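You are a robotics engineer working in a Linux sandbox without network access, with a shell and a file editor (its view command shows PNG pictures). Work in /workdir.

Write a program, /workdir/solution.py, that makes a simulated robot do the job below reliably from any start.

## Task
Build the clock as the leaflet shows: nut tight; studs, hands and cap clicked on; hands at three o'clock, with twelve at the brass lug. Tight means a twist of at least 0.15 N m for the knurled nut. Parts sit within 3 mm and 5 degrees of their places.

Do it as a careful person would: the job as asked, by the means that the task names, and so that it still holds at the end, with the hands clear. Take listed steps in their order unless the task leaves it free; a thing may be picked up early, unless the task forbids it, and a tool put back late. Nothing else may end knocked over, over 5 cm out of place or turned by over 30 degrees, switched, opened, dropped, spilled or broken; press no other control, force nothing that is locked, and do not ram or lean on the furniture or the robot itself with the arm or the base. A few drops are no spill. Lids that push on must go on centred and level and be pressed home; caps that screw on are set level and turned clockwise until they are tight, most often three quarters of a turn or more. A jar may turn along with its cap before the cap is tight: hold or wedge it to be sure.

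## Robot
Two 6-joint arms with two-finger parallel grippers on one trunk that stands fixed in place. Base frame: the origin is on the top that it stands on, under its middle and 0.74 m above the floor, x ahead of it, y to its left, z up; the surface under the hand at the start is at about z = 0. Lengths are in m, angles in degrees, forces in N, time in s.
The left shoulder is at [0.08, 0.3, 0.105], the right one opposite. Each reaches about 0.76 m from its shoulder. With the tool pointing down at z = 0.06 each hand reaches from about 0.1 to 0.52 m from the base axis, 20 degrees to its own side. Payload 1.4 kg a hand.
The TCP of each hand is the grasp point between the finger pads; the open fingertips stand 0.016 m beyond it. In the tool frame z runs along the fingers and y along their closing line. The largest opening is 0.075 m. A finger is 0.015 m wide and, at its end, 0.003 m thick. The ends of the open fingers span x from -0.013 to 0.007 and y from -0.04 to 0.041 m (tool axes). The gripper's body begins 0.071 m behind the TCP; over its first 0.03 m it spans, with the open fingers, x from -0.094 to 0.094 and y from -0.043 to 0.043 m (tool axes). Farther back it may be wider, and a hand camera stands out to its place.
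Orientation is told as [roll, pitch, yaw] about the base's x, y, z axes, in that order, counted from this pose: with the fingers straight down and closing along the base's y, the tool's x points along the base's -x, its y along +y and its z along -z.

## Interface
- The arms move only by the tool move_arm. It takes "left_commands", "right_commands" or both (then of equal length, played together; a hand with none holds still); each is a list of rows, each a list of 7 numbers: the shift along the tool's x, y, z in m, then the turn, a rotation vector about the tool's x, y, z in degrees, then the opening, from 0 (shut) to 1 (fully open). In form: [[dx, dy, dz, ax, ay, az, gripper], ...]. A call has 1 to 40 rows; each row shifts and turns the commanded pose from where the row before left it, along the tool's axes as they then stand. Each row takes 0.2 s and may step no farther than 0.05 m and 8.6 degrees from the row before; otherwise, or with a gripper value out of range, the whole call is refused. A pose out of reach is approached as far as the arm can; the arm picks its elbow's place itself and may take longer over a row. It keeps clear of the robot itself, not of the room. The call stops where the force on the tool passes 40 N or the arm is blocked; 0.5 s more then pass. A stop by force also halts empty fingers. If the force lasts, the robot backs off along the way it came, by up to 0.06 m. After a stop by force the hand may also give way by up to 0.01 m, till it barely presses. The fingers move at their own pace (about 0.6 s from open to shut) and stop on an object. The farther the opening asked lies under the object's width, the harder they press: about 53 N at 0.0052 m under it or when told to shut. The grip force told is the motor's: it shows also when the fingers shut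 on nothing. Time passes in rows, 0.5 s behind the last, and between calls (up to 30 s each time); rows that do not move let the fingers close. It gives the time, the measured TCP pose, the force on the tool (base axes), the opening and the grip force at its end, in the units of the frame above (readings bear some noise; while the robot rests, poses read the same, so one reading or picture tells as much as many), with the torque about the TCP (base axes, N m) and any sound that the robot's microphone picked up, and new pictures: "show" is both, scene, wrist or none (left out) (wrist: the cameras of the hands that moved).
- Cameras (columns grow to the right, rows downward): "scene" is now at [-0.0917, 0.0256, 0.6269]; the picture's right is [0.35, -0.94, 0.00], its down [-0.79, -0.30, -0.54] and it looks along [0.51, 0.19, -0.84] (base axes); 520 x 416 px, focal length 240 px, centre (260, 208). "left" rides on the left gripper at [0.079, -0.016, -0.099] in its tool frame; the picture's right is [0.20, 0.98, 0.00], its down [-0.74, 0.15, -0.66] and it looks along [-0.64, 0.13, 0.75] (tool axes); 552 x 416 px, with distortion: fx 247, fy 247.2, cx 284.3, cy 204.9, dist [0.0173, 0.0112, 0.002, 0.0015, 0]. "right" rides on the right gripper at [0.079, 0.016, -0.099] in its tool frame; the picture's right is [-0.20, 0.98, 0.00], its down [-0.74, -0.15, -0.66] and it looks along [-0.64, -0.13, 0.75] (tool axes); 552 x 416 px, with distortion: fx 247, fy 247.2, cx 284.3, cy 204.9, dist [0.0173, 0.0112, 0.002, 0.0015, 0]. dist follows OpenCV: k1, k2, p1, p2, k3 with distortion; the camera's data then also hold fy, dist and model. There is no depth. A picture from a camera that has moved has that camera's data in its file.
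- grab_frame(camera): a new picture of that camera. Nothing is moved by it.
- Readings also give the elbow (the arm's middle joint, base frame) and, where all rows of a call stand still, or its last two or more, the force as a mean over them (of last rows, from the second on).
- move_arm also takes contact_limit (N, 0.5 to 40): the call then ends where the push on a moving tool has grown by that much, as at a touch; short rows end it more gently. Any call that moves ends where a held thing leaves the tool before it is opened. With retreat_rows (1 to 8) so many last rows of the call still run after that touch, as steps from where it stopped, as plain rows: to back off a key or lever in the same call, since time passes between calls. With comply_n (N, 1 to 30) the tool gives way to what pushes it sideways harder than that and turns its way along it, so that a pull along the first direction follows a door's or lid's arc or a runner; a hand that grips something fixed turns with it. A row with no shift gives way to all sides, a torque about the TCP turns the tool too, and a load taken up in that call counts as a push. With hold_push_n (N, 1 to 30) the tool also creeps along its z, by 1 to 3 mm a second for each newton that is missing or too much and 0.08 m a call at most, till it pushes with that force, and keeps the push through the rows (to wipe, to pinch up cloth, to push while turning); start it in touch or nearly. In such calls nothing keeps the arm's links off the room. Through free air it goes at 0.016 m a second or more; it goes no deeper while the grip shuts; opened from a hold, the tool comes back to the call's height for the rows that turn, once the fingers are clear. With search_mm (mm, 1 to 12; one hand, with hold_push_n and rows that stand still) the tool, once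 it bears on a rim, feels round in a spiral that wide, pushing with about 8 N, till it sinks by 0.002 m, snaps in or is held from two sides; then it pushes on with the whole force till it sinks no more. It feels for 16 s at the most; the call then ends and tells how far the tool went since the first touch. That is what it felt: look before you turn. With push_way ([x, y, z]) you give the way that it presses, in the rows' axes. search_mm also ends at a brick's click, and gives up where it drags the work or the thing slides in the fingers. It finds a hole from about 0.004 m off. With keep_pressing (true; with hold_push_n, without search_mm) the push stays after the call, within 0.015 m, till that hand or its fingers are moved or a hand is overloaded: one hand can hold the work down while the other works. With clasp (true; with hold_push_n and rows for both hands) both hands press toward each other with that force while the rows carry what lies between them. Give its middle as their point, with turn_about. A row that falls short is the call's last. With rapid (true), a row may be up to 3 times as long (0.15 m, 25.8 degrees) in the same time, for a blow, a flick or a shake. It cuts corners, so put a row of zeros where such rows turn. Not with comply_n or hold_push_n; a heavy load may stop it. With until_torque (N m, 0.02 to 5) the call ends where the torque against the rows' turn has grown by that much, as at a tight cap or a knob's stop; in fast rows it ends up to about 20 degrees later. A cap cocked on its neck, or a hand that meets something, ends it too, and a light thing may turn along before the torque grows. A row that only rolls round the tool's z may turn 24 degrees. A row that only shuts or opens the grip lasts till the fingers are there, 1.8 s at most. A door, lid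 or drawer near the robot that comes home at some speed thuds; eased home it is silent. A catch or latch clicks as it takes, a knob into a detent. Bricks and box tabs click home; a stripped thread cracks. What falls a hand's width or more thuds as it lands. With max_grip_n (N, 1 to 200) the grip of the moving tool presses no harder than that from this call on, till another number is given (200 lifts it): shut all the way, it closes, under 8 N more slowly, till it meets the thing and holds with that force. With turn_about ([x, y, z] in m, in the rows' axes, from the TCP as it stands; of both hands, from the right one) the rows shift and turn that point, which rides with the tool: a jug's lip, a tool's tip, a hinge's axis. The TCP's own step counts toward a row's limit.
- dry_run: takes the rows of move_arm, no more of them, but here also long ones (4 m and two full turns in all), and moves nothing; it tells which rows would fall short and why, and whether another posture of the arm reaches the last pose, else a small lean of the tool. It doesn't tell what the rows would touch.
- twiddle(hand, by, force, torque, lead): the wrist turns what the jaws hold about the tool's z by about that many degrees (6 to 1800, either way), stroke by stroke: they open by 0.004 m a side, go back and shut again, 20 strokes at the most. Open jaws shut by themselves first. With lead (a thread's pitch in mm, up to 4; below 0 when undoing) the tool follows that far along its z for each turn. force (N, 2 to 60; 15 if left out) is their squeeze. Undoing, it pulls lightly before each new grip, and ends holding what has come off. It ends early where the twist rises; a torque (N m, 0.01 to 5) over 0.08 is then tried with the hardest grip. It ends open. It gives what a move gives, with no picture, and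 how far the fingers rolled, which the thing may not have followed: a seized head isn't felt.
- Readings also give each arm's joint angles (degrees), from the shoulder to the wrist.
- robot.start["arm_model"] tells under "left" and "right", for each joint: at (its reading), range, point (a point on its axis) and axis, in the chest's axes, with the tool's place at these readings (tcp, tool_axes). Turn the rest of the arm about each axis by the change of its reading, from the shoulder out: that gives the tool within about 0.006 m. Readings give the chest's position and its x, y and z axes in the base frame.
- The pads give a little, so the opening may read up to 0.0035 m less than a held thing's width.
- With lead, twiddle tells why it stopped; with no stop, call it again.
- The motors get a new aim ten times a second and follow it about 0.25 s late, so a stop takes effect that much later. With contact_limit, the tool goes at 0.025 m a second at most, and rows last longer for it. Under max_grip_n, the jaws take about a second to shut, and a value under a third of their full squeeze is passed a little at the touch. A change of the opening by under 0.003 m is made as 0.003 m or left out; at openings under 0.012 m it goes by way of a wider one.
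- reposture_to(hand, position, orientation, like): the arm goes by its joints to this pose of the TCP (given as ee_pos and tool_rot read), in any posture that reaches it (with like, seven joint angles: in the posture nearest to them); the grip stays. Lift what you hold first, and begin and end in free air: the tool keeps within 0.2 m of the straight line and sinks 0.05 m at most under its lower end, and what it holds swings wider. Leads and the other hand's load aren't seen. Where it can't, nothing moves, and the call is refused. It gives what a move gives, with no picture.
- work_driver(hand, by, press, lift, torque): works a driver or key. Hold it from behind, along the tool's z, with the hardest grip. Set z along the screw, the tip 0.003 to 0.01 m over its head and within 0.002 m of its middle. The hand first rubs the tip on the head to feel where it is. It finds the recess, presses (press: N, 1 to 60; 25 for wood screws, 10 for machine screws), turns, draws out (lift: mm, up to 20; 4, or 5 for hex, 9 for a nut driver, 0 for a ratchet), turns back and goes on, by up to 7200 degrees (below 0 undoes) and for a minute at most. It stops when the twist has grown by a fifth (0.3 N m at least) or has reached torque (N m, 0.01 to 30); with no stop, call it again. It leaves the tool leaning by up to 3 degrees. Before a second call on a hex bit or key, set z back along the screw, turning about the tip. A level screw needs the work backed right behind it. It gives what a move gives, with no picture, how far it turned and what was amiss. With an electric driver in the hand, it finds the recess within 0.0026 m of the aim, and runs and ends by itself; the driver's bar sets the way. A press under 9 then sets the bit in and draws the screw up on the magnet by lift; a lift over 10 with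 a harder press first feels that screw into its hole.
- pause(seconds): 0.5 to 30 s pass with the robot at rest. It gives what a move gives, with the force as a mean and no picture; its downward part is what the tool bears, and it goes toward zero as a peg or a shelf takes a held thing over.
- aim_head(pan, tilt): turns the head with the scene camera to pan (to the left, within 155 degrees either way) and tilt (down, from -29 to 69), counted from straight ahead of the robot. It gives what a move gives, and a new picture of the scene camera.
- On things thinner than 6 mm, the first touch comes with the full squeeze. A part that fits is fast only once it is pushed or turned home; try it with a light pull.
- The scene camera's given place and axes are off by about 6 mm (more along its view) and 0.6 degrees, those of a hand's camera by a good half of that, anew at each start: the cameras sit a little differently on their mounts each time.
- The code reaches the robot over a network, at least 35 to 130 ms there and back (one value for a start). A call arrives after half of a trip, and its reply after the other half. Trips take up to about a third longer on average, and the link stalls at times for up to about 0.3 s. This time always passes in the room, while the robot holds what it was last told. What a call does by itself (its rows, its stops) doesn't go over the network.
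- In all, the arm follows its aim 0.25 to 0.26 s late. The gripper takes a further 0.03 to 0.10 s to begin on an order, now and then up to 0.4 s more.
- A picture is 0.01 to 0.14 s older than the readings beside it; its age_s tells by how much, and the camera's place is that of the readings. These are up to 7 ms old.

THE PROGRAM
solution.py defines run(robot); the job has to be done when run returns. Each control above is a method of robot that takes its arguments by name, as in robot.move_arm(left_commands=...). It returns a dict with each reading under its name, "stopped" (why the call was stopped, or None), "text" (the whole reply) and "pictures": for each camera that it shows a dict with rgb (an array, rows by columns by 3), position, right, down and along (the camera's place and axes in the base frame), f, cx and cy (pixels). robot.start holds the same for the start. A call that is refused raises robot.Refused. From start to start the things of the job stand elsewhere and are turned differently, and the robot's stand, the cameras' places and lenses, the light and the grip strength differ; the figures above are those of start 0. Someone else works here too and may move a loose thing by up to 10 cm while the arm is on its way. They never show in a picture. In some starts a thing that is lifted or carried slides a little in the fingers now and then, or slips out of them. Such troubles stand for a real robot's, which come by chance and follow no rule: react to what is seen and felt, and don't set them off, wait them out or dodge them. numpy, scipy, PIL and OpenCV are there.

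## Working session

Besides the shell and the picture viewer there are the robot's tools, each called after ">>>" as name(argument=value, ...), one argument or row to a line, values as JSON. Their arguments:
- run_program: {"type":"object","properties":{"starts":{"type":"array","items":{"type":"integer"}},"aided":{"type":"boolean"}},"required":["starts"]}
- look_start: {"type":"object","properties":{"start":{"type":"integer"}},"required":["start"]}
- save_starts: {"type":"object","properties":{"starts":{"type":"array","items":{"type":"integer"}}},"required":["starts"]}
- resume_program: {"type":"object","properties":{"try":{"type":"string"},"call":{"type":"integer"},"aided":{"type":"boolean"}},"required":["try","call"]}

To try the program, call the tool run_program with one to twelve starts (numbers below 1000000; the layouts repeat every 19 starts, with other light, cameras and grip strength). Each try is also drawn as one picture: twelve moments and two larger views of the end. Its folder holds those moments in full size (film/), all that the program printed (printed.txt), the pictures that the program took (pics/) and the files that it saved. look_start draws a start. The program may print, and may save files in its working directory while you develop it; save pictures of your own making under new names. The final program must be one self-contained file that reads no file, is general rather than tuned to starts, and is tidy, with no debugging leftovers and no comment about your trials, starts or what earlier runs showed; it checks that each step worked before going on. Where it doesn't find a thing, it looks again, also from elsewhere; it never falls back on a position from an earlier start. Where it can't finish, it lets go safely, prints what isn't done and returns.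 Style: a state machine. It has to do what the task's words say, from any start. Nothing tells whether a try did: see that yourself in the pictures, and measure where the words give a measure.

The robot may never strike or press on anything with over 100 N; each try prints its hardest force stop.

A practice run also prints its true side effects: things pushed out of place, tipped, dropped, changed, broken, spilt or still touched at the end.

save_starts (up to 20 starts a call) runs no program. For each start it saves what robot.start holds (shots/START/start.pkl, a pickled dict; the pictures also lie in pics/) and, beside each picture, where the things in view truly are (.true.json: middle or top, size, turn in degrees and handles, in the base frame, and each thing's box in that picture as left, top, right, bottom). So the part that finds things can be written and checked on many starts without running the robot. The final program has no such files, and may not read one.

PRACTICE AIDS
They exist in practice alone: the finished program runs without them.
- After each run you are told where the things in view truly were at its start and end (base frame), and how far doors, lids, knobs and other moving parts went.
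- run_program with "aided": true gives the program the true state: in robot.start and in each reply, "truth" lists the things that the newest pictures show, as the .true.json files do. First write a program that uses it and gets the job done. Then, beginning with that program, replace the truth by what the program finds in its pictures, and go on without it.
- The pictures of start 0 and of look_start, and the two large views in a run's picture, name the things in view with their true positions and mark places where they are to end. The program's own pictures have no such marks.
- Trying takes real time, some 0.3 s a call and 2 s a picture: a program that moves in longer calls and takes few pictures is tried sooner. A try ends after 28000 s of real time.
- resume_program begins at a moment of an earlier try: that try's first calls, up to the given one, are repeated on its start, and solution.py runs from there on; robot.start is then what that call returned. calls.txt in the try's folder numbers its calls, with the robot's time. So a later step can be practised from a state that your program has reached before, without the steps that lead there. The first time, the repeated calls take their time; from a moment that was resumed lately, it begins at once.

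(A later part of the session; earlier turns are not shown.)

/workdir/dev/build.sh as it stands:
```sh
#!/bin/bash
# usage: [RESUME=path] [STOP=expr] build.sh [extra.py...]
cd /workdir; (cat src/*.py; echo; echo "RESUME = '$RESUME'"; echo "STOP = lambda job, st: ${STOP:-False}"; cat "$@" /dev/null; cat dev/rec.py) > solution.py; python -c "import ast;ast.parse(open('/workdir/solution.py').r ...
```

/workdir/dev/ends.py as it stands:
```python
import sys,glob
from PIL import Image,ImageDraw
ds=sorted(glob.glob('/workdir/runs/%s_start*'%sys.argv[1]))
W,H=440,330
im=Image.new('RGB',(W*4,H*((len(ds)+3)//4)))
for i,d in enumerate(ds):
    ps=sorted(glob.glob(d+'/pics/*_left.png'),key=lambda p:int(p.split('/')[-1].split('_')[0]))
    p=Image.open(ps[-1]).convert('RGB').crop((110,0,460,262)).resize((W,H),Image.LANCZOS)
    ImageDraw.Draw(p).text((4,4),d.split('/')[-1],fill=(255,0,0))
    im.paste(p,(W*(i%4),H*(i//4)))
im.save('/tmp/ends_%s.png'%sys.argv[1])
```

>>> run_program(
  starts=[153,154,155,156,157,158,159,160,161,162,163,167],
)

```text
start 153: the program ran to its end; ended at 418 s after 217 calls; force stops 0; side effects: none; picture: runs/070_start153/film.png
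truly, at the start (base frame, m): clock movement middle [0.462, -0.032, 0.027], turned 131.0 degrees; poured clock face middle [0.325, 0.348, 0.034], turned -82.0 degrees; washer middle [0.358, 0.006, 0.018], turned -83.0 degrees; knurled nut middle [0.365, -0.054, 0.019], turned -83.0 degrees; hour hand middle [0.319, -0.006, 0.019], turned -83.0 degrees; minute hand middle [0.289, -0.093, 0.019], turned 7.0 degrees; centre cap middle [0.372, -0.113, 0.021], turned -83.0 degrees; drying puck middle [0.325, 0.348, 0.015], turned -102.0 degrees; clock case middle [0.357, 0.15, 0.021], turned -90.0 degrees; long frame rail middle [0.332, 0.505, 0.011], turned 0.0 degrees; peg board middle [0.307, -0.06, 0.01], turned -83.0 degrees; short frame rail middle [0.332, 0.554, 0.011], turned 0.0 degrees; clock leaflet middle [0.676, 0.197, 0.133], turned -91.0 degrees; long frame rail middle [0.332, 0.603, 0.011], turned 0.0 degrees; short frame rail middle [0.332, 0.652, 0.011], turned 0.0 degrees
truly, at the end (base frame, m): clock movement middle [0.333, 0.15, 0.037], turned -90.0 degrees; poured clock face middle [0.296, 0.222, 0.033], turned -31.0 degrees; washer middle [0.358, 0.006, 0.018], turned -83.0 degrees; knurled nut middle [0.365, -0.054, 0.019], turned -83.0 degrees; hour stud middle [0.238, -0.002, 0.022], turned -83.0 degrees; hour stud middle [0.243, -0.046, 0.022], turned -83.0 degrees; hour stud middle [0.248, -0.089, 0.022], turned -83.0 degrees; hour stud middle [0.254, -0.133, 0.022], turned -83.0 degrees; hour hand middle [0.319, -0.006, 0.019], turned -83.0 degrees; minute hand middle [0.289, -0.093, 0.019], turned 7.0 degrees; centre cap middle [0.372, -0.113, 0.021], turned -83.0 degrees; long frame rail middle [0.332, 0.505, 0.011], turned 0.0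 degrees; short frame rail middle [0.332, 0.554, 0.011], turned 0.0 degrees; long frame rail middle [0.332, 0.603, 0.011], turned 0.0 degrees; drying puck middle [0.324, 0.347, 0.015], turned -103.0 degrees; peg board middle [0.307, -0.06, 0.01], turned -83.0 degrees
Setback: the face has not gone down over the pins.
Setback: the face is not to be found.
Setback: the face is not to be found.
Setback: the face is not to be found.
Setback: the face is not to be found.
Setback: the face is not to be found.
Setback: the face is not to be found.
Setback: the face is not to be found.
Setback: the face is not to be found.
Setback: the face is not to be found.
Setback: the face is not to be found.
Setback: the face is not to be found.
Not fitted: face, washer, nut, stud at 12, stud at 3, stud at 6, stud at 9, hour hand, minute hand, cap.
What went wrong: the face has not gone down over the pins; the face is not to be found.

start 154: the program ran to its end; ended at 949 s after 645 calls; force stops 0; side effects: none; picture: runs/070_start154/film.png
truly, at the start (base frame, m): clock movement middle [0.462, -0.09, 0.027], turned -168.0 degrees; poured clock face middle [0.338, 0.364, 0.034], turned -79.0 degrees; washer middle [0.311, 0.012, 0.018], turned -97.0 degrees; knurled nut middle [0.304, -0.048, 0.019], turned -97.0 degrees; hour stud middle [0.176, -0.098, 0.022], turned -97.0 degrees; hour hand middle [0.27, 0.01, 0.019], turned -97.0 degrees; minute hand middle [0.22, -0.068, 0.019], turned -7.0 degrees; drying puck middle [0.338, 0.364, 0.015], turned -99.0 degrees; clock case middle [0.357, 0.15, 0.021], turned -90.0 degrees; clock leaflet middle [0.621, 0.205, 0.133], turned -81.0 degrees; long frame rail middle [0.332, 0.505, 0.011], turned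 0.0 degrees; short frame rail middle [0.332, 0.554, 0.011], turned 0.0 degrees; peg board middle [0.245, -0.04, 0.01], turned -97.0 degrees; long frame rail middle [0.332, 0.603, 0.011], turned 0.0 degrees; short frame rail middle [0.332, 0.652, 0.011], turned 0.0 degrees
truly, at the end (base frame, m): poured clock face middle [0.337, 0.152, 0.03], turned -91.0 degrees; washer middle [0.337, 0.152, 0.035], turned -80.0 degrees; knurled nut middle [0.337, 0.152, 0.04], turned -36.0 degrees; hour stud middle [0.401, 0.15, 0.04], turned -54.0 degrees; hour stud middle [0.335, 0.088, 0.04], turned -66.0 degrees; hour stud middle [0.273, 0.153, 0.04], turned -60.0 degrees; hour stud middle [0.338, 0.216, 0.04], turned -40.0 degrees; hour hand middle [0.337, 0.135, 0.048], turned -91.0 degrees; minute hand middle [0.367, 0.151, 0.054], turned -91.0 degrees; centre cap middle [0.337, 0.152, 0.063], turned -23.0 degrees; short frame rail middle [0.332, 0.554, 0.011], turned 0.0 degrees; long frame rail middle [0.332, 0.505, 0.011], turned 0.0 degrees; long frame rail middle [0.332, 0.603, 0.011], turned 0.0 degrees; short frame rail middle [0.332, 0.652, 0.011], turned 0.0 degrees; drying puck middle [0.338, 0.363, 0.015], turned -99.0 degrees; peg board middle [0.245, -0.04, 0.01], turned -97.0 degrees
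The clock is built.

start 155: the program ran to its end; ended at 1173 s after 831 calls; force stops 0; side effects: none; picture: runs/070_start155/film.png
truly, at the start (base frame, m): clock movement middle [0.494, 0.043, 0.027], turned -174.0 degrees; poured clock face middle [0.22, 0.31, 0.034], turned -79.0 degrees; washer middle [0.462, -0.066, 0.018], turned -92.0 degrees; knurled nut middle [0.459, -0.126, 0.019], turned -92.0 degrees; hour stud middle [0.337, -0.187, 0.022], turned -92.0 degrees; hour hand middle [0.421, -0.071, 0.019], turned -92.0 degrees; minute hand middle [0.378, -0.153, 0.019], turned -2.0 degrees; centre cap middle [0.457, -0.186, 0.021], turned -92.0 degrees; long frame rail middle [0.332, 0.455, 0.011], turned 0.0 degrees; peg board middle [0.401, -0.124, 0.01], turned -92.0 degrees; clock case middle [0.357, 0.1, 0.021], turned -90.0 degrees; short frame rail middle [0.332, 0.504, 0.011], turned 0.0 degrees; long frame rail middle [0.332, 0.553, 0.011], turned 0.0 degrees; short frame rail middle [0.332, 0.602, 0.011], turned 0.0 degrees; clock leaflet middle [0.649, 0.026, 0.133], turned -91.0 degrees
truly, at the end (base frame, m): poured clock face middle [0.337, 0.102, 0.03], turned -92.0 degrees; washer middle [0.337, 0.102, 0.035], turned 55.0 degrees; knurled nut middle [0.337, 0.102, 0.04], turned -116.0 degrees; hour stud middle [0.401, 0.1, 0.04], turned 5.0 degrees; hour stud middle [0.336, 0.038, 0.04], turned -54.0 degrees; hour stud middle [0.273, 0.103, 0.04], turned -46.0 degrees; hour stud middle [0.338, 0.166, 0.04], turned -23.0 degrees; hour hand middle [0.336, 0.085, 0.048], turned -92.0 degrees; minute hand middle [0.367, 0.101, 0.054], turned -91.0 degrees; centre cap middle [0.337, 0.102, 0.063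], turned -72.0 degrees; long frame rail middle [0.332, 0.553, 0.011], turned 0.0 degrees; short frame rail middle [0.332, 0.504, 0.011], turned 0.0 degrees; short frame rail middle [0.332, 0.602, 0.011], turned 0.0 degrees; long frame rail middle [0.332, 0.455, 0.011], turned 0.0 degrees; peg board middle [0.4, -0.124, 0.01], turned -92.0 degrees; drying puck middle [0.219, 0.31, 0.015], turned -99.0 degrees
The clock is built.

start 156: the program ran to its end; ended at 892 s after 628 calls; force stops 0; side effects: none; picture: runs/070_start156/film.png
truly, at the start (base frame, m): clock movement middle [0.384, -0.111, 0.027], turned -22.0 degrees; poured clock face middle [0.326, 0.346, 0.034], turned -90.0 degrees; washer middle [0.261, -0.038, 0.018], turned -119.0 degrees; knurled nut middle [0.231, -0.091, 0.019], turned -119.0 degrees; hour stud middle [0.159, 0.025, 0.022], turned -119.0 degrees; hour stud middle [0.137, -0.013, 0.022], turned -119.0 degrees; hour stud middle [0.116, -0.051, 0.022], turned -119.0 degrees; hour stud middle [0.095, -0.09, 0.022], turned -119.0 degrees; hour hand middle [0.222, -0.025, 0.019], turned -119.0 degrees; minute hand middle [0.147, -0.078, 0.019], turned -29.0 degrees; drying puck middle [0.326, 0.346, 0.015], turned -110.0 degrees; clock case middle [0.357, 0.15, 0.021], turned -90.0 degrees; long frame rail middle [0.332, 0.505, 0.011], turned 0.0 degrees; clock leaflet middle [0.623, 0.175, 0.133], turned -74.0 degrees; short frame rail middle [0.332, 0.554, 0.011], turned 0.0 degrees; long frame rail middle [0.332, 0.603, 0.011], turned 0.0 degrees
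truly, at the end (base frame, m): poured clock face middle [0.336, 0.152, 0.03], turned -92.0 degrees; washer middle [0.336, 0.152, 0.035], turned -88.0 degrees; knurled nut middle [0.336, 0.152, 0.04], turned -106.0 degrees; hour stud middle [0.4, 0.15, 0.04], turned -73.0 degrees; hour stud middle [0.335, 0.088, 0.04], turned -80.0 degrees; hour stud middle [0.272, 0.154, 0.04], turned -71.0 degrees; hour stud middle [0.338, 0.216, 0.04], turned -141.0 degrees; hour hand middle [0.336, 0.135, 0.048], turned -92.0 degrees; minute hand middle [0.366, 0.151, 0.054], turned -92.0 degrees; centre cap middle [0.336, 0.152, 0.063], turned 16.0 degrees; short frame rail middle [0.332, 0.554, 0.011], turned 0.0 degrees; long frame rail middle [0.332, 0.505, 0.011], turned 0.0 degrees; long frame rail middle [0.332, 0.603, 0.011], turned 0.0 degrees; short frame rail middle [0.332, 0.652, 0.011], turned 0.0 degrees; drying puck middle [0.326, 0.346, 0.015], turned -110.0 degrees; peg board middle [0.18, -0.063, 0.01], turned -119.0 degrees
The clock is built.

start 157: the program ran to its end; ended at 884 s after 602 calls; force stops 0; side effects: none; picture: runs/070_start157/film.png
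truly, at the start (base frame, m): clock movement middle [0.492, -0.046, 0.027], turned 103.0 degrees; poured clock face middle [0.242, 0.386, 0.034], turned -89.0 degrees; washer middle [0.312, 0.004, 0.018], turned -100.0 degrees; knurled nut middle [0.302, -0.055, 0.019], turned -100.0 degrees; hour hand middle [0.272, 0.004, 0.019], turned -100.0 degrees; minute hand middle [0.218, -0.071, 0.019], turned -10.0 degrees; clock case middle [0.357, 0.15, 0.021], turned -90.0 degrees; long frame rail middle [0.332, 0.505, 0.011], turned 0.0 degrees; clock leaflet middle [0.659, 0.202, 0.133], turned -88.0 degrees; short frame rail middle [0.332, 0.554, 0.011], turned 0.0 degrees; peg board middle [0.244, -0.045, 0.01], turned -100.0 degrees; long frame rail middle [0.332, 0.603, 0.011], turned 0.0 degrees; short frame rail middle [0.332, 0.652, 0.011], turned 0.0 degrees
truly, at the end (base frame, m): poured clock face middle [0.337, 0.152, 0.03], turned -91.0 degrees; washer middle [0.337, 0.152, 0.035], turned -82.0 degrees; knurled nut middle [0.337, 0.151, 0.04], turned -85.0 degrees; hour stud middle [0.401, 0.15, 0.04], turned -60.0 degrees; hour stud middle [0.336, 0.087, 0.04], turned -69.0 degrees; hour stud middle [0.273, 0.153, 0.04], turned -61.0 degrees; hour stud middle [0.339, 0.215, 0.04], turned -42.0 degrees; hour hand middle [0.337, 0.134, 0.048], turned -91.0 degrees; minute hand middle [0.367, 0.151, 0.054], turned -91.0 degrees; centre cap middle [0.337, 0.151, 0.063], turned 38.0 degrees; drying puck middle [0.242, 0.385, 0.015], turned -109.0 degrees; long frame rail middle [0.332, 0.505, 0.011], turned 0.0 degrees; short frame rail middle [0.332, 0.554, 0.011], turned 0.0 degrees; long frame rail middle [0.332, 0.603, 0.011], turned 0.0 degrees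; short frame rail middle [0.332, 0.652, 0.011], turned 0.0 degrees; peg board middle [0.244, -0.045, 0.01], turned -100.0 degrees
The clock is built.

start 158: the program ran to its end; ended at 989 s after 659 calls; force stops 0; side effects: none; picture: runs/070_start158/film.png
truly, at the start (base frame, m): clock movement middle [0.467, -0.094, 0.027], turned -7.0 degrees; poured clock face middle [0.386, 0.338, 0.034], turned -80.0 degrees; washer middle [0.274, -0.035, 0.018], turned -82.0 degrees; hour hand middle [0.235, -0.047, 0.019], turned -82.0 degrees; minute hand middle [0.207, -0.135, 0.019], turned 8.0 degrees; drying puck middle [0.386, 0.338, 0.015], turned -100.0 degrees; clock case middle [0.357, 0.15, 0.021], turned -90.0 degrees; long frame rail middle [0.332, 0.505, 0.011], turned 0.0 degrees; short frame rail middle [0.332, 0.554, 0.011], turned 0.0 degrees; peg board middle [0.224, -0.102, 0.01], turned -82.0 degrees; clock leaflet middle [0.617, 0.073, 0.133], turned -90.0 degrees; long frame rail middle [0.332, 0.603, 0.011], turned 0.0 degrees; short frame rail middle [0.332, 0.652, 0.011], turned 0.0 degrees
truly, at the end (base frame, m): poured clock face middle [0.338, 0.152, 0.03], turned -91.0 degrees; washer middle [0.338, 0.152, 0.035], turned 12.0 degrees; knurled nut middle [0.338, 0.152, 0.04], turned 2.0 degrees; hour stud middle [0.401, 0.15, 0.04], turned -35.0 degrees; hour stud middle [0.336, 0.087, 0.04], turned -45.0 degrees; hour stud middle [0.273, 0.153, 0.04], turned -100.0 degrees; hour stud middle [0.339, 0.215, 0.04], turned -17.0 degrees; hour hand middle [0.337, 0.135, 0.048], turned -91.0 degrees; minute hand middle [0.368, 0.151, 0.054], turned -91.0 degrees; centre cap middle [0.338, 0.152, 0.063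], turned -42.0 degrees; short frame rail middle [0.332, 0.554, 0.011], turned 0.0 degrees; long frame rail middle [0.332, 0.505, 0.011], turned 0.0 degrees; long frame rail middle [0.332, 0.603, 0.011], turned 0.0 degrees; short frame rail middle [0.332, 0.652, 0.011], turned 0.0 degrees; peg board middle [0.223, -0.102, 0.01], turned -82.0 degrees; drying puck middle [0.382, 0.33, 0.015], turned -100.0 degrees
The clock is built.

start 159: the program ran to its end; ended at 1300 s after 879 calls; force stops 0; side effects: none; picture: runs/070_start159/film.png
truly, at the start (base frame, m): clock movement middle [0.408, -0.195, 0.027], turned -5.0 degrees; poured clock face middle [0.22, 0.245, 0.034], turned -78.0 degrees; washer middle [0.314, -0.177, 0.018], turned -117.0 degrees; knurled nut middle [0.287, -0.231, 0.019], turned -117.0 degrees; hour hand middle [0.275, -0.166, 0.019], turned -117.0 degrees; minute hand middle [0.202, -0.222, 0.019], turned -27.0 degrees; long frame rail middle [0.282, 0.405, 0.011], turned 0.0 degrees; clock leaflet middle [0.529, 0.122, 0.133], turned -90.0 degrees; peg board middle [0.235, -0.205, 0.01], turned -117.0 degrees; short frame rail middle [0.282, 0.454, 0.011], turned 0.0 degrees; long frame rail middle [0.282, 0.503, 0.011], turned 0.0 degrees; clock case middle [0.307, 0.05, 0.021], turned -90.0 degrees; short frame rail middle [0.282, 0.552, 0.011], turned 0.0 degrees
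truly, at the end (base frame, m): poured clock face middle [0.288, 0.051, 0.03], turned -91.0 degrees; washer middle [0.288, 0.051, 0.035], turned -49.0 degrees; knurled nut middle [0.288, 0.051, 0.04], turned -43.0 degrees; hour stud middle [0.287, -0.013, 0.04], turned 9.0 degrees; hour stud middle [0.224, 0.052, 0.04], turned -30.0 degrees; hour stud middle [0.289, 0.115, 0.04], turned -77.0 degrees; hour hand middle [0.287, 0.034, 0.048], turned -92.0 degrees; minute hand middle [0.318, 0.05, 0.054], turned -91.0 degrees; centre cap middle [0.288, 0.051, 0.063], turned -25.0 degrees; short frame rail middle [0.282, 0.552, 0.011], turned 0.0 degrees; long frame rail middle [0.282, 0.503, 0.011], turned 0.0 degrees; peg board middle [0.234, -0.205, 0.01], turned -117.0 degrees; short frame rail middle [0.282, 0.454, 0.011], turned 0.0 degrees; long frame rail middle [0.282, 0.405, 0.011], turned 0.0 degrees; back board middle [0.282, 0.73, 0.016], turned -90.0 degrees; drying puck middle [0.22, 0.245, 0.015], turned -98.0 degrees
Setback: the right hand was stopped in row 6 (right hand): the held thing left the tool.
Setback: the stud at 9 does not come to rest where it should.
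The clock is built.

start 160: the program ran to its end; ended at 994 s after 679 calls; force stops 0; side effects: none; picture: runs/070_start160/film.png
truly, at the start (base frame, m): clock movement middle [0.478, -0.108, 0.027], turned -165.0 degrees; poured clock face middle [0.219, 0.314, 0.034], turned -91.0 degrees; washer middle [0.316, -0.089, 0.018], turned -96.0 degrees; knurled nut middle [0.31, -0.149, 0.019], turned -96.0 degrees; hour stud middle [0.193, -0.114, 0.022], turned -96.0 degrees; hour stud middle [0.188, -0.157, 0.022], turned -96.0 degrees; hour stud middle [0.183, -0.201, 0.022], turned -96.0 degrees; hour hand middle [0.276, -0.092, 0.019], turned -96.0 degrees; minute hand middle [0.227, -0.17, 0.019], turned -6.0 degrees; clock leaflet middle [0.569, 0.187, 0.133], turned -102.0 degrees; long frame rail middle [0.282, 0.455, 0.011], turned 0.0 degrees; peg board middle [0.252, -0.142, 0.01], turned -96.0 degrees; clock case middle [0.307, 0.1, 0.021], turned -90.0 degrees; short frame rail middle [0.282, 0.504, 0.011], turned 0.0 degrees; long frame rail middle [0.282, 0.553, 0.011], turned 0.0 degrees; short frame rail middle [0.282, 0.602, 0.011], turned 0.0 degrees
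truly, at the end (base frame, m): poured clock face middle [0.287, 0.102, 0.03], turned -91.0 degrees; washer middle [0.286, 0.102, 0.035], turned -174.0 degrees; knurled nut middle [0.286, 0.102, 0.04], turned -29.0 degrees; hour stud middle [0.351, 0.1, 0.04], turned -58.0 degrees; hour stud middle [0.285, 0.038, 0.04], turned -42.0 degrees; hour stud middle [0.223, 0.103, 0.04], turned 33.0 degrees; hour stud middle [0.288, 0.166, 0.04], turned 15.0 degrees; hour hand middle [0.286, 0.085, 0.048], turned -92.0 degrees; minute hand middle [0.316, 0.101, 0.054], turned -91.0 degrees; centre cap middle [0.286, 0.102, 0.063], turned -22.0 degrees; long frame rail middle [0.282, 0.553, 0.011], turned 0.0 degrees; short frame rail middle [0.282, 0.504, 0.011], turned 0.0 degrees; long frame rail middle [0.282, 0.455, 0.011], turned 0.0 degrees; short frame rail middle [0.282, 0.602, 0.011], turned 0.0 degrees; peg board middle [0.251, -0.142, 0.01], turned -96.0 degrees; drying puck middle [0.219, 0.312, 0.015], turned -111.0 degrees
The clock is built.

start 161: the program ran to its end; ended at 1009 s after 691 calls; force stops 0; side effects: none; picture: runs/070_start161/film.png
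truly, at the start (base frame, m): clock movement middle [0.305, -0.196, 0.027], turned -59.0 degrees; poured clock face middle [0.317, 0.363, 0.034], turned -100.0 degrees; hour hand middle [0.378, 0.014, 0.019], turned -86.0 degrees; minute hand middle [0.343, -0.072, 0.019], turned 4.0 degrees; centre cap middle [0.425, -0.096, 0.021], turned -86.0 degrees; drying puck middle [0.317, 0.363, 0.015], turned -120.0 degrees; clock case middle [0.357, 0.15, 0.021], turned -90.0 degrees; long frame rail middle [0.332, 0.505, 0.011], turned 0.0 degrees; clock leaflet middle [0.651, 0.251, 0.133], turned -98.0 degrees; peg board middle [0.363, -0.04, 0.01], turned -86.0 degrees; short frame rail middle [0.332, 0.554, 0.011], turned 0.0 degrees; long frame rail middle [0.332, 0.603, 0.011], turned 0.0 degrees; short frame rail middle [0.332, 0.652, 0.011], turned 0.0 degrees
truly, at the end (base frame, m): poured clock face middle [0.337, 0.152, 0.03], turned -91.0 degrees; washer middle [0.337, 0.152, 0.035], turned -152.0 degrees; knurled nut middle [0.337, 0.152, 0.04], turned 76.0 degrees; hour stud middle [0.401, 0.15, 0.04], turned -60.0 degrees; hour stud middle [0.336, 0.088, 0.04], turned -69.0 degrees; hour stud middle [0.273, 0.153, 0.04], turned -19.0 degrees; hour stud middle [0.338, 0.216, 0.04], turned 61.0 degrees; hour hand middle [0.337, 0.135, 0.048], turned -91.0 degrees; minute hand middle [0.367, 0.151, 0.054], turned -91.0 degrees; centre cap middle [0.337, 0.152, 0.063], turned -16.0 degrees; short frame rail middle [0.332, 0.554, 0.011], turned 0.0 degrees; long frame rail middle [0.332, 0.505, 0.011], turned 0.0 degrees; long frame rail middle [0.332, 0.603, 0.011], turned 0.0 degrees; short frame rail middle [0.332, 0.652, 0.011], turned 0.0 degrees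; drying puck middle [0.317, 0.363, 0.015], turned -120.0 degrees; peg board middle [0.363, -0.04, 0.01], turned -86.0 degrees
The clock is built.

start 162: the program ran to its end; ended at 1282 s after 913 calls; force stops 0; side effects: none; picture: runs/070_start162/film.png
truly, at the start (base frame, m): clock movement middle [0.148, 0.034, 0.027], turned 43.0 degrees; poured clock face middle [0.25, 0.294, 0.034], turned -105.0 degrees; washer middle [0.432, -0.13, 0.018], turned -95.0 degrees; knurled nut middle [0.427, -0.189, 0.019], turned -95.0 degrees; hour stud middle [0.309, -0.156, 0.022], turned -95.0 degrees; hour stud middle [0.305, -0.2, 0.022], turned -95.0 degrees; hour stud middle [0.301, -0.244, 0.022], turned -95.0 degrees; hour hand middle [0.392, -0.133, 0.019], turned -95.0 degrees; minute hand middle [0.344, -0.212, 0.019], turned -5.0 degrees; centre cap middle [0.421, -0.249, 0.021], turned -95.0 degrees; peg board middle [0.368, -0.184, 0.01], turned -95.0 degrees; long frame rail middle [0.332, 0.455, 0.011], turned 0.0 degrees; clock case middle [0.357, 0.1, 0.021], turned -90.0 degrees; short frame rail middle [0.332, 0.504, 0.011], turned 0.0 degrees; clock leaflet middle [0.615, 0.147, 0.133], turned -79.0 degrees; long frame rail middle [0.332, 0.553, 0.011], turned 0.0 degrees
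truly, at the end (base frame, m): poured clock face middle [0.337, 0.102, 0.03], turned -91.0 degrees; washer middle [0.337, 0.102, 0.035], turned -33.0 degrees; knurled nut middle [0.338, 0.102, 0.04], turned -45.0 degrees; hour stud middle [0.402, 0.1, 0.04], turned 37.0 degrees; hour stud middle [0.336, 0.037, 0.04], turned -54.0 degrees; hour stud middle [0.274, 0.102, 0.04], turned -44.0 degrees; hour stud middle [0.339, 0.165, 0.04], turned -17.0 degrees; hour hand middle [0.337, 0.085, 0.048], turned -91.0 degrees; minute hand middle [0.368, 0.101, 0.054], turned -91.0 degrees; centre cap middle [0.338, 0.102, 0.063], turned -24.0 degrees; peg board middle [0.368, -0.183, 0.01], turned -95.0 degrees; long frame rail middle [0.332, 0.553, 0.011], turned 0.0 degrees; short frame rail middle [0.332, 0.504, 0.011], turned 0.0 degrees; short frame rail middle [0.332, 0.602, 0.011], turned 0.0 degrees; long frame rail middle [0.332, 0.455, 0.011], turned 0.0 degrees; drying puck middle [0.25, 0.294, 0.015], turned -125.0 degrees
Setback: the right hand was stopped in row 7 (right hand): the held thing left the tool.
The clock is built.

start 163: the program ran to its end; ended at 944 s after 661 calls; force stops 0; side effects: none; picture: runs/070_start163/film.png
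truly, at the start (base frame, m): clock movement middle [0.5, 0.004, 0.027], turned 25.0 degrees; poured clock face middle [0.387, 0.367, 0.034], turned -99.0 degrees; washer middle [0.354, -0.009, 0.018], turned -71.0 degrees; knurled nut middle [0.373, -0.066, 0.019], turned -71.0 degrees; hour hand middle [0.318, -0.029, 0.019], turned -71.0 degrees; minute hand middle [0.308, -0.12, 0.019], turned 19.0 degrees; centre cap middle [0.393, -0.122, 0.021], turned -71.0 degrees; drying puck middle [0.387, 0.367, 0.015], turned -119.0 degrees; clock case middle [0.357, 0.15, 0.021], turned -90.0 degrees; long frame rail middle [0.332, 0.505, 0.011], turned 0.0 degrees; peg board middle [0.318, -0.085, 0.01], turned -71.0 degrees; short frame rail middle [0.332, 0.554, 0.011], turned 0.0 degrees; long frame rail middle [0.332, 0.603, 0.011], turned 0.0 degrees; clock leaflet middle [0.67, 0.08, 0.133], turned -93.0 degrees; short frame rail middle [0.332, 0.652, 0.011], turned 0.0 degrees
truly, at the end (base frame, m): poured clock face middle [0.337, 0.152, 0.03], turned -91.0 degrees; washer middle [0.336, 0.152, 0.035], turned 51.0 degrees; knurled nut middle [0.337, 0.152, 0.04], turned 29.0 degrees; hour stud middle [0.401, 0.15, 0.04], turned -32.0 degrees; hour stud middle [0.336, 0.088, 0.04], turned -45.0 degrees; hour stud middle [0.273, 0.153, 0.04], turned 49.0 degrees; hour stud middle [0.338, 0.216, 0.04], turned 12.0 degrees; hour hand middle [0.336, 0.135, 0.048], turned -92.0 degrees; minute hand middle [0.367, 0.151, 0.054], turned -92.0 degrees; centre cap middle [0.337, 0.152, 0.063], turned -3.0 degrees; short frame rail middle [0.332, 0.554, 0.011], turned 0.0 degrees; long frame rail middle [0.332, 0.505, 0.011], turned 0.0 degrees; long frame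 rail middle [0.332, 0.603, 0.011], turned 0.0 degrees; short frame rail middle [0.332, 0.652, 0.011], turned 0.0 degrees; peg board middle [0.317, -0.084, 0.01], turned -70.0 degrees; drying puck middle [0.386, 0.365, 0.015], turned -119.0 degrees
The clock is built.

start 167: the program ran to its end; ended at 970 s after 671 calls; force stops 0; side effects: none; picture: runs/070_start167/film.png
truly, at the start (base frame, m): clock movement middle [0.163, -0.226, 0.027], turned 16.0 degrees; poured clock face middle [0.283, 0.364, 0.034], turned -103.0 degrees; washer middle [0.329, -0.009, 0.018], turned -102.0 degrees; knurled nut middle [0.317, -0.068, 0.019], turned -102.0 degrees; hour hand middle [0.289, -0.008, 0.019], turned -102.0 degrees; minute hand middle [0.233, -0.081, 0.019], turned -12.0 degrees; clock case middle [0.307, 0.15, 0.021], turned -90.0 degrees; long frame rail middle [0.282, 0.505, 0.011], turned 0.0 degrees; clock leaflet middle [0.563, 0.092, 0.133], turned -81.0 degrees; short frame rail middle [0.282, 0.554, 0.011], turned 0.0 degrees; peg board middle [0.26, -0.056, 0.01], turned -102.0 degrees; long frame rail middle [0.282, 0.603, 0.011], turned 0.0 degrees; short frame rail middle [0.282, 0.652, 0.011], turned 0.0 degrees
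truly, at the end (base frame, m): poured clock face middle [0.285, 0.153, 0.03], turned -91.0 degrees; washer middle [0.285, 0.152, 0.035], turned -87.0 degrees; knurled nut middle [0.286, 0.152, 0.04], turned -50.0 degrees; hour stud middle [0.35, 0.151, 0.04], turned -68.0 degrees; hour stud middle [0.285, 0.088, 0.04], turned -74.0 degrees; hour stud middle [0.222, 0.154, 0.04], turned -71.0 degrees; hour stud middle [0.288, 0.216, 0.04], turned -48.0 degrees; hour hand middle [0.285, 0.135, 0.048], turned -92.0 degrees; minute hand middle [0.316, 0.152, 0.054], turned -91.0 degrees; centre cap middle [0.286, 0.152, 0.063], turned -34.0 degrees; long frame rail middle [0.282, 0.505, 0.011], turned 0.0 degrees; short frame rail middle [0.282, 0.554, 0.011], turned 0.0 degrees; long frame rail middle [0.282, 0.603, 0.011], turned 0.0 degrees; short frame rail middle [0.282, 0.652, 0.011], turned 0.0 degrees; drying puck middle [0.283, 0.36, 0.015], turned -123.0 degrees; peg board middle [0.259, -0.056, 0.01], turned -101.0 degrees
The clock is built.
```

```bash
cd /workdir && python dev/ends.py 070; ls runs/070_start153/pics/*.png | xargs -n1 basename | tr '\n' ' ' | cut -c1-1500; cat dev/mont.py
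```

```text
000_left.png 000_right.png 000_scene.png 004_scene.png 007_left.png 009_left.png 012_left.png 014_left.png 018_right.png 021_right.png 024_right.png 026_right.png 029_right.png 034_left.png 036_left.png 040_right.png 047_right.png 051_right.png 067_left.png 073_left.png 081_left.png 085_left.png 088_left.png 094_left.png 104_left.png 106_left.png 110_right.png 121_left.png 125_left.png 128_left.png 137_left.png 145_left.png 154_left.png 156_left.png 162_scene.png 164_left.png 166_left.png 172_scene.png 174_left.png 176_left.png 181_scene.png 183_left.png 187_scene.png 189_left.png 191_left.png 195_scene.png 197_left.png 199_left.png 203_scene.png 205_left.png 209_scene.png 211_left.png 213_left.png 217_scene.png 219_left.png 221_left.png 225_scene.png 227_left.png 229_left.png 233_scene.png 235_left.png 239_scene.png 241_left.png 243_left.png 
import sys,cv2,numpy as np
def mont(files,out,cols=2,scale=1.5,rot=True,crop=None):
    ims=[]
    for f in files:
        im=cv2.imread(f)
        if crop: im=im[crop[1]:crop[3],crop[0]:crop[2]]
        if rot and 'scene' not in f: im=im[::-1,::-1].copy()
        im=cv2.resize(im,None,fx=scale,fy=scale,interpolation=cv2.INTER_CUBIC)
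        cv2.putText(im,f.split('/')[-1],(5,15),0,0.5,(0,255,255),1)
        ims.append(im)
    h=max(i.shape[0] for i in ims); w=max(i.shape[1] for i in ims)
    ims=[cv2.copyMakeBorder(i,0,h-i.shape[0],0,w-i.shape[1],0) for i in ims]
    while len(ims)%cols: ims.append(np.zeros_like(ims[0]))
    cv2.imwrite(out,np.vstack([np.hstack(ims[i:i+cols]) for i in range(0,len(ims),cols)]))
if __name__=='__main__':
    import argparse
    a=argparse.ArgumentParser(); a.add_argument('out'); a.add_argument('files',nargs='+'); a.add_argument('-c',type=int,default=2); a.add_argument('-s',type=float,default=1.5); a.add_argument('-n',action='store_true'); a.add_argument('--crop',type=int,nargs=4)
    a=a.parse_args(); mont(a.files,a.out,a.c,a.s,not a.n,a.crop)
```

View /workdir/runs/070_start153/film.png

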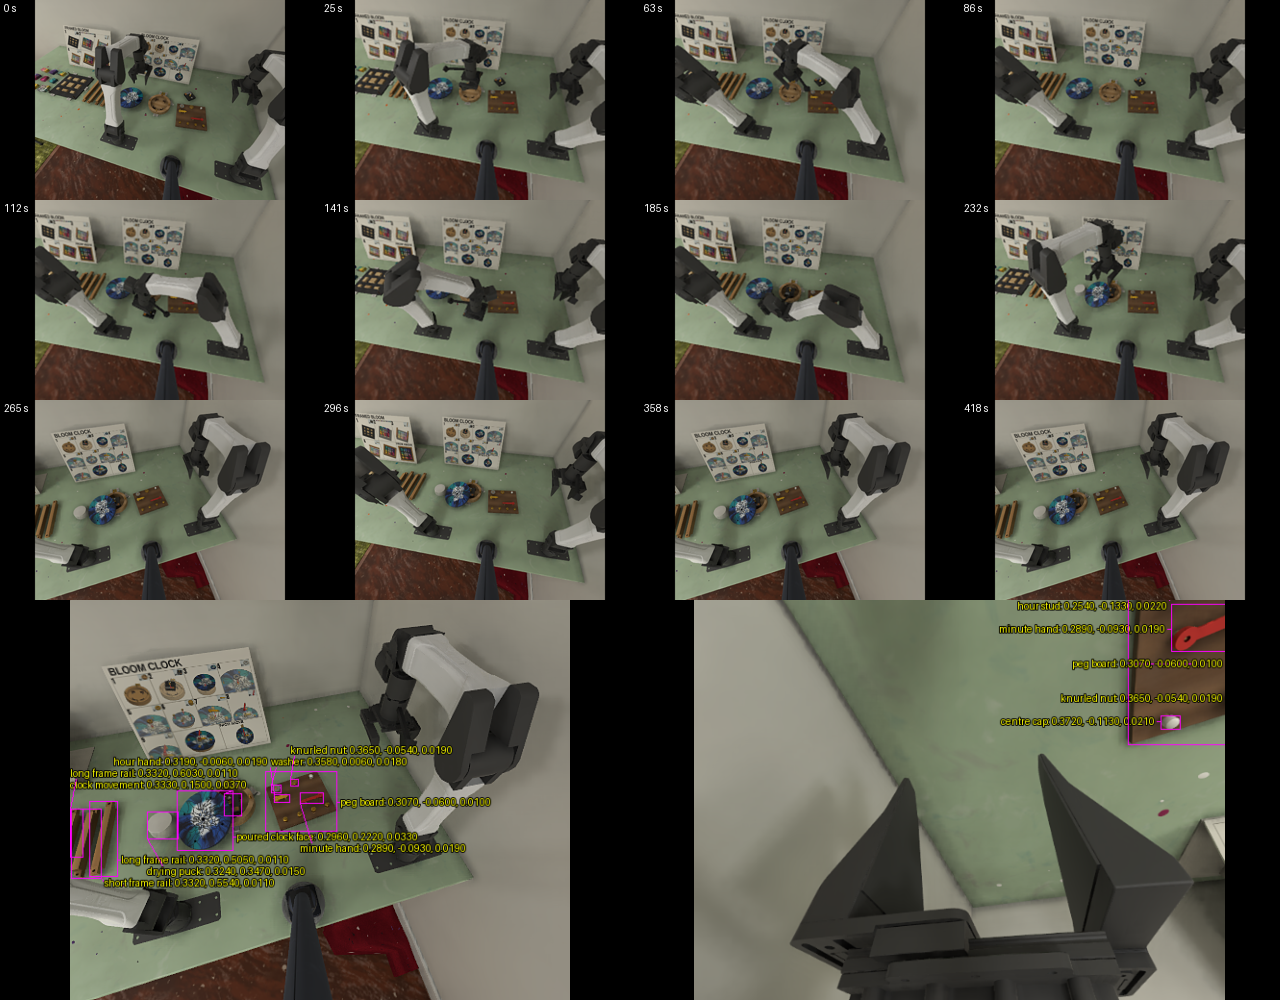

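```bash
cd /workdir && P=runs/070_start153/pics; python dev/mont.py /tmp/m.png $P/110_right.png $P/121_left.png $P/125_left.png $P/128_left.png $P/137_left.png $P/145_left.png $P/154_left.png $P/156_left.png $P/164_left.png -c 3 -s 0.95; sed -n 88,135p runs/070_start153/calls.txt | tr '\n' ';'; ls runs/070_start153/film
```

```text
88 182.6 s move_arm;89 182.7 s grab_frame;90 184.5 s move_arm;91 186.3 s move_arm;92 187.1 s move_arm;93 188.9 s move_arm;94 190.3 s move_arm;95 192.7 s move_arm;96 196.4 s move_arm;97 202.1 s move_arm;98 202.2 s grab_frame;99 203.1 s move_arm;100 203.9 s move_arm;101 204.7 s move_arm;102 204.8 s grab_frame;103 205.7 s move_arm;104 206.5 s move_arm;105 206.6 s grab_frame;106 207.5 s move_arm;107 208.3 s move_arm;108 209.1 s move_arm;109 209.9 s move_arm;110 210.7 s move_arm;111 211.5 s move_arm;112 212.3 s move_arm;113 212.4 s grab_frame;114 213.3 s move_arm;115 214.1 s move_arm;116 214.9 s move_arm;117 215.8 s move_arm;118 216.6 s move_arm;119 217.3 s move_arm;120 218.2 s move_arm;121 218.2 s grab_frame;122 219.8 s move_arm;123 221.2 s move_arm;124 223.8 s move_arm;125 225.0 s move_arm;126 232.5 s move_arm;127 234.1 s move_arm;128 234.2 s grab_frame;129 238.0 s move_arm;130 238.1 s grab_frame;131 239.4 s move_arm;132 240.8 s move_arm;133 241.8 s move_arm;134 246.9 s move_arm;135 248.0 s aim_head;00_0s.png
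01_25s.png
02_63s.png
03_86s.png
04_112s.png
05_141s.png
06_185s.png
07_232s.png
08_265s.png
09_296s.png
10_358s.png
11_418s.png
```

View /tmp/m.png

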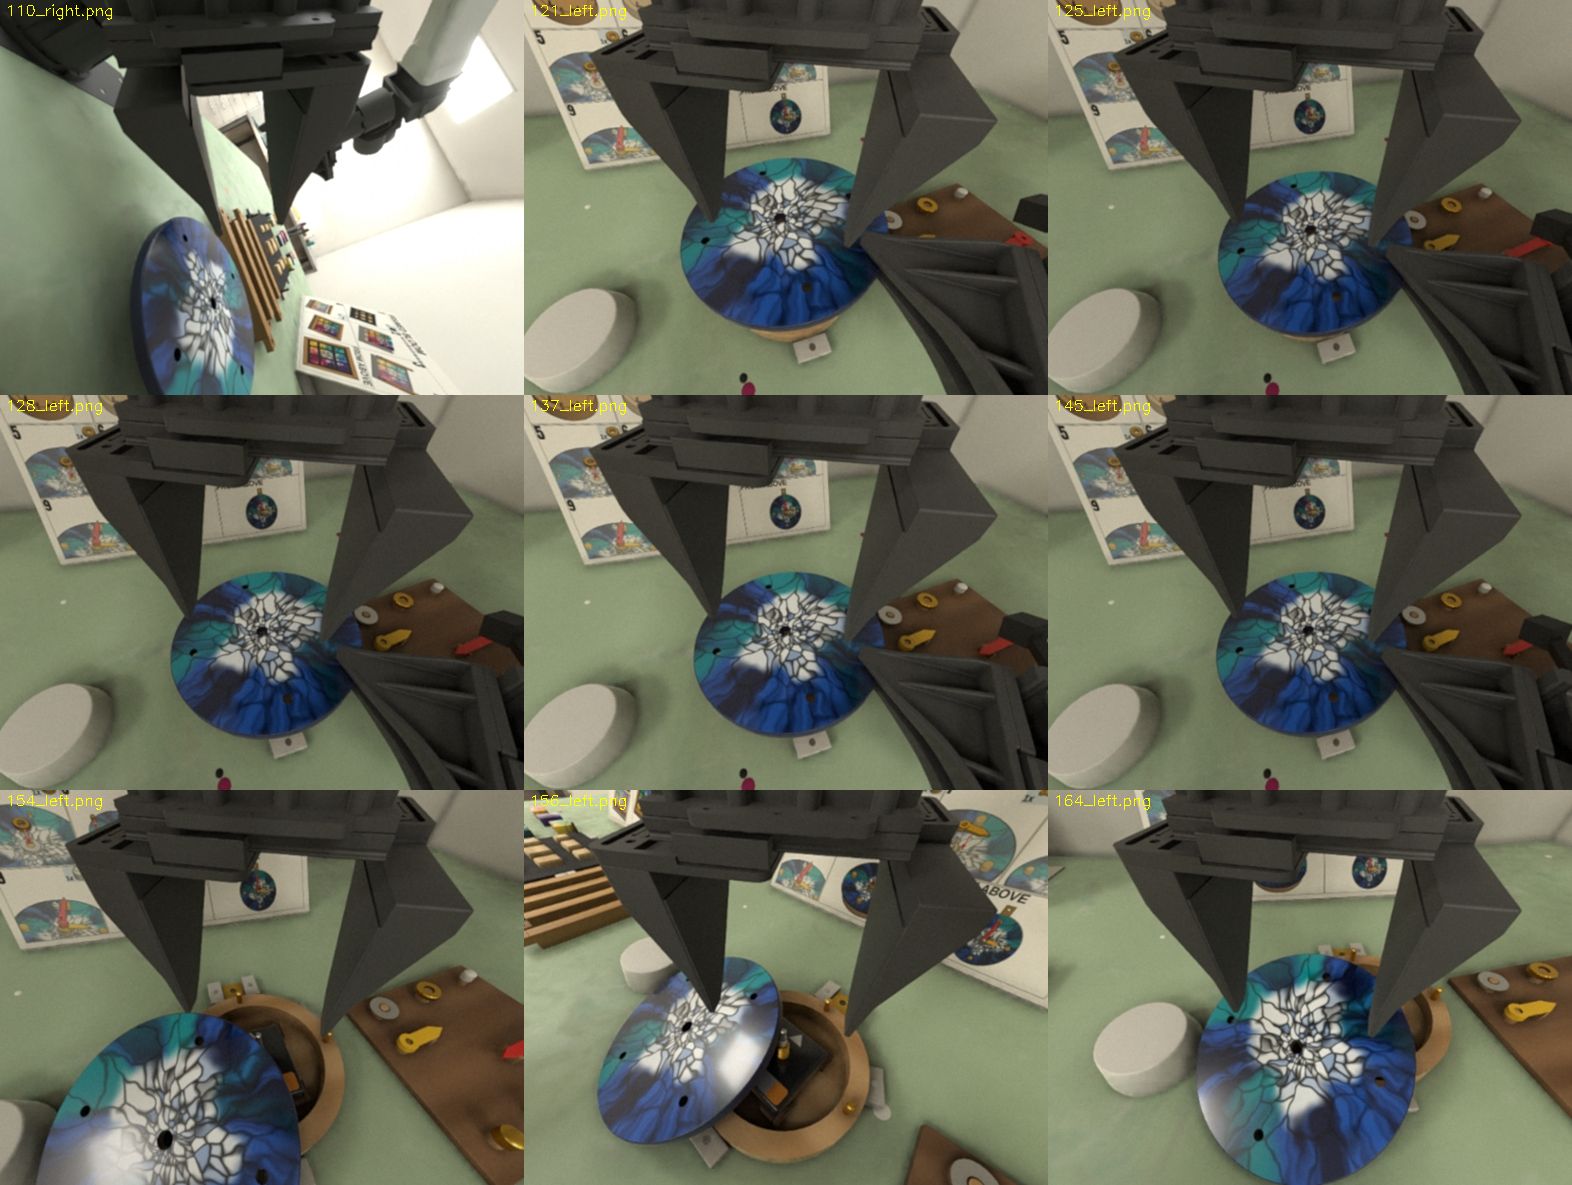

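```bash
cd /workdir && STOP="job.name=='washer' or len(job.setbacks)>1" dev/build.sh
```

```text
(no output)
```

>>> run_program(
  starts=[153],
  aided=true,
)

```text
start 153: the program ran to its end; ended at 247 s after 146 calls; force stops 0; side effects: none; picture: runs/071_start153/film.png
truly, at the start (base frame, m): clock movement middle [0.462, -0.032, 0.027], turned 131.0 degrees; poured clock face middle [0.325, 0.348, 0.034], turned -82.0 degrees; washer middle [0.358, 0.006, 0.018], turned -83.0 degrees; knurled nut middle [0.365, -0.054, 0.019], turned -83.0 degrees; hour hand middle [0.319, -0.006, 0.019], turned -83.0 degrees; minute hand middle [0.289, -0.093, 0.019], turned 7.0 degrees; centre cap middle [0.372, -0.113, 0.021], turned -83.0 degrees; drying puck middle [0.325, 0.348, 0.015], turned -102.0 degrees; clock case middle [0.357, 0.15, 0.021], turned -90.0 degrees; long frame rail middle [0.332, 0.505, 0.011], turned 0.0 degrees; peg board middle [0.307, -0.06, 0.01], turned -83.0 degrees; short frame rail middle [0.332, 0.554, 0.011], turned 0.0 degrees; clock leaflet middle [0.676, 0.197, 0.133], turned -91.0 degrees; long frame rail middle [0.332, 0.603, 0.011], turned 0.0 degrees; short frame rail middle [0.332, 0.652, 0.011], turned 0.0 degrees
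truly, at the end (base frame, m): clock movement middle [0.333, 0.15, 0.037], turned -90.0 degrees; poured clock face middle [0.336, 0.149, 0.03], turned -90.0 degrees; washer middle [0.358, 0.006, 0.018], turned -83.0 degrees; knurled nut middle [0.365, -0.054, 0.019], turned -83.0 degrees; hour stud middle [0.238, -0.002, 0.022], turned -83.0 degrees; hour stud middle [0.254, -0.133, 0.022], turned -83.0 degrees; hour hand middle [0.319, -0.006, 0.019], turned -83.0 degrees; minute hand middle [0.289, -0.093, 0.019], turned 7.0 degrees; centre cap middle [0.372, -0.113, 0.021], turned -83.0 degrees; clock case middle [0.357, 0.15, 0.021], turned -90.0 degrees; drying puck middle [0.325, 0.348, 0.015], turned -103.0 degrees; peg board middle [0.307, -0.06, 0.01], turned -83.0 degrees; clock leaflet middle [0.676, 0.197, 0.133], turned -91.0 degrees; long frame rail middle [0.332, 0.505, 0.011], turned 0.0 degrees; short frame rail middle [0.332, 0.554, 0.011], turned 0.0 degrees
```

```bash
cd /workdir && cp dev/final_070.py solution.py; D=$(ls -d runs/*_start153 | tail -1); echo $D; sed -n '/===== FIND face/,$p' $D/log.txt | cut -c1-210 | head -70
```

```text
runs/071_start153
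[100] ===== FIND face t=173
[100] travel left via 0 room 0.00 height 80.00
[102] face 0.99 0.79 0.97 [325.3 353.6  29.2] [0.2 0.4 7.1] T<[325. 348.  34.] -82.0 0 [30. 38.]>
[102] find face 0.97 [325.3 353.6  29.2] [0.2 0.4 7.1] T<[325. 348.  34.] -82.0 0 [30. 38.]>
[102] ===== LIFT_FACE face t=176
[102] face plans [(18, 'right', -1, 57, 19, 50), (18, 'right', -1, 57, 24, 50), (19, 'right', -1, 57, 28, 50), (21, 'right', -1, 57, 33, 50)]
[102] travel left via 0 room 0.00 height 54.19
[103] travel right via 0 room 0.00 height 110.00
[105] face by holder 0.63 274 [-2.77 -4.99  2.61  2.97  0.69  1.98]
[107] at rim [-0.08 -0.53 -0.17  0.04  0.08  0.41]
[111] lifted right tip [287.9 291.1  97. ] F [0.3, -0.4, -1.9] T [-0.07, 0.08, -0.03] open 7.9 60.30
[111] ===== LAY_FACE face t=204
[111] travel right via 0 room 0.00 height 120.00
[112] travel left via 0 room 0.00 height 155.00
[114] face 0.91 0.88 0.91 [340.5 153.5  91.7] [-6.9  4.8 -0.2] T<[338. 154.  96.] -89.0 8 [ 75. 117.]>
[114] face held [ 2.55  0.3  -1.07 -0.5  -1.04  0.28] [ 2.9  1.9 91.7] [-6.9  4.8  0.2]
[117]    settle [-0.5  0.4  0.5]
[118]    settle [ 0.3 -0.8 -2.1]
[119]    settle [-0.8 -0.2 -1.2]
[120]    settle [0.  0.3 1.6]
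[121]    settle [0.4 0.2 1.9]
[122]    settle [-0.2 -0.3 -0.7]
[123] face 0.88 0.92 0.88 [338.1 151.4  70.6] [-7.2  5.9 -0.9] T<[336. 152.  75.] -90.0 9 [52. 98.]>
[123] face held [ 0.59  0.26 -0.29 -0.01  0.05 -0.04] [ 0.5 -0.3 70.6] [-7.2  5.9 -0.5]
[125]    settle [-0.5  0.8  0.8]
[126]    settle [ 0.  -0.  -1.1]
[127]    settle [ 0.6 -0.8 -1.5]
[128]    settle [-0.2 -0.2 -1.5]
[129]    settle [-0.  -0.2 -1.7]
[130]    settle [ 0.1 -0.3 -1.2]
[131] face 0.88 1.00 0.90 [337.1 151.9  64.3] [-7.   6.  -0.5] T<[335. 152.  69.] -89.0 9 [46. 92.]>
[131] face held [-0.37  0.48 -0.38 -0.01  0.12  0.05] [-0.5  0.3 64.3] [-7.   6.  -0.2]
[133]    settle [ 0.3 -0.1  1.1]
[134]    settle [ 0.3  0.  -0.5]
[135] face 0.87 0.95 0.89 [337.9 151.4  59.5] [-6.9  5.8 -0.6] T<[336. 152.  64.] -90.0 9 [42. 87.]>
[135] face held [-0.11 -0.12  0.03 -0.09 -0.14  0.21] [ 0.3 -0.2 59.5] [-6.9  5.8 -0.2]
[137]    settle [-0.8 -0.3 -0.4]
[138]    settle [-0.4 -0.4 -0.7]
[139] face 0.85 0.81 0.85 [337.9 151.3  54.7] [-7.2  5.9 -0.6] T<[336. 152.  60.] -90.0 9 [37. 82.]>
[139] face held [ 0.95  0.   -0.18 -0.01 -0.   -0.03] [ 0.3 -0.3 54.7] [-7.2  5.9 -0.2]
[140] laid [ 0.3  0.3 48.1] [-7.1  5.8 -0.2]
[143] travel right via 0 room 0.00 height 58.00
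[144] ===== CHECK_FACE face t=246
[144] travel left via 0 room 0.00 height 80.00
[146] face 0.93 0.70 0.91 [337.8 149.8  24.6] [ 0.1  0.2 -0.4] T<[336. 149.  30.] -90.0 0 [26. 34.]>
[146] face 0.51 0.63 0.47 [335.1 147.1  35.3] [-1.   5.   0.6] T<[336. 149.  30.] -90.0 0 [26. 34.]>
[146] face lies [ 0.2 -1.8 24.6] [ 0.1  0.2 -0.1]
[146] ===== CHOOSE face t=247
[146] ===== PICK washer t=247
```

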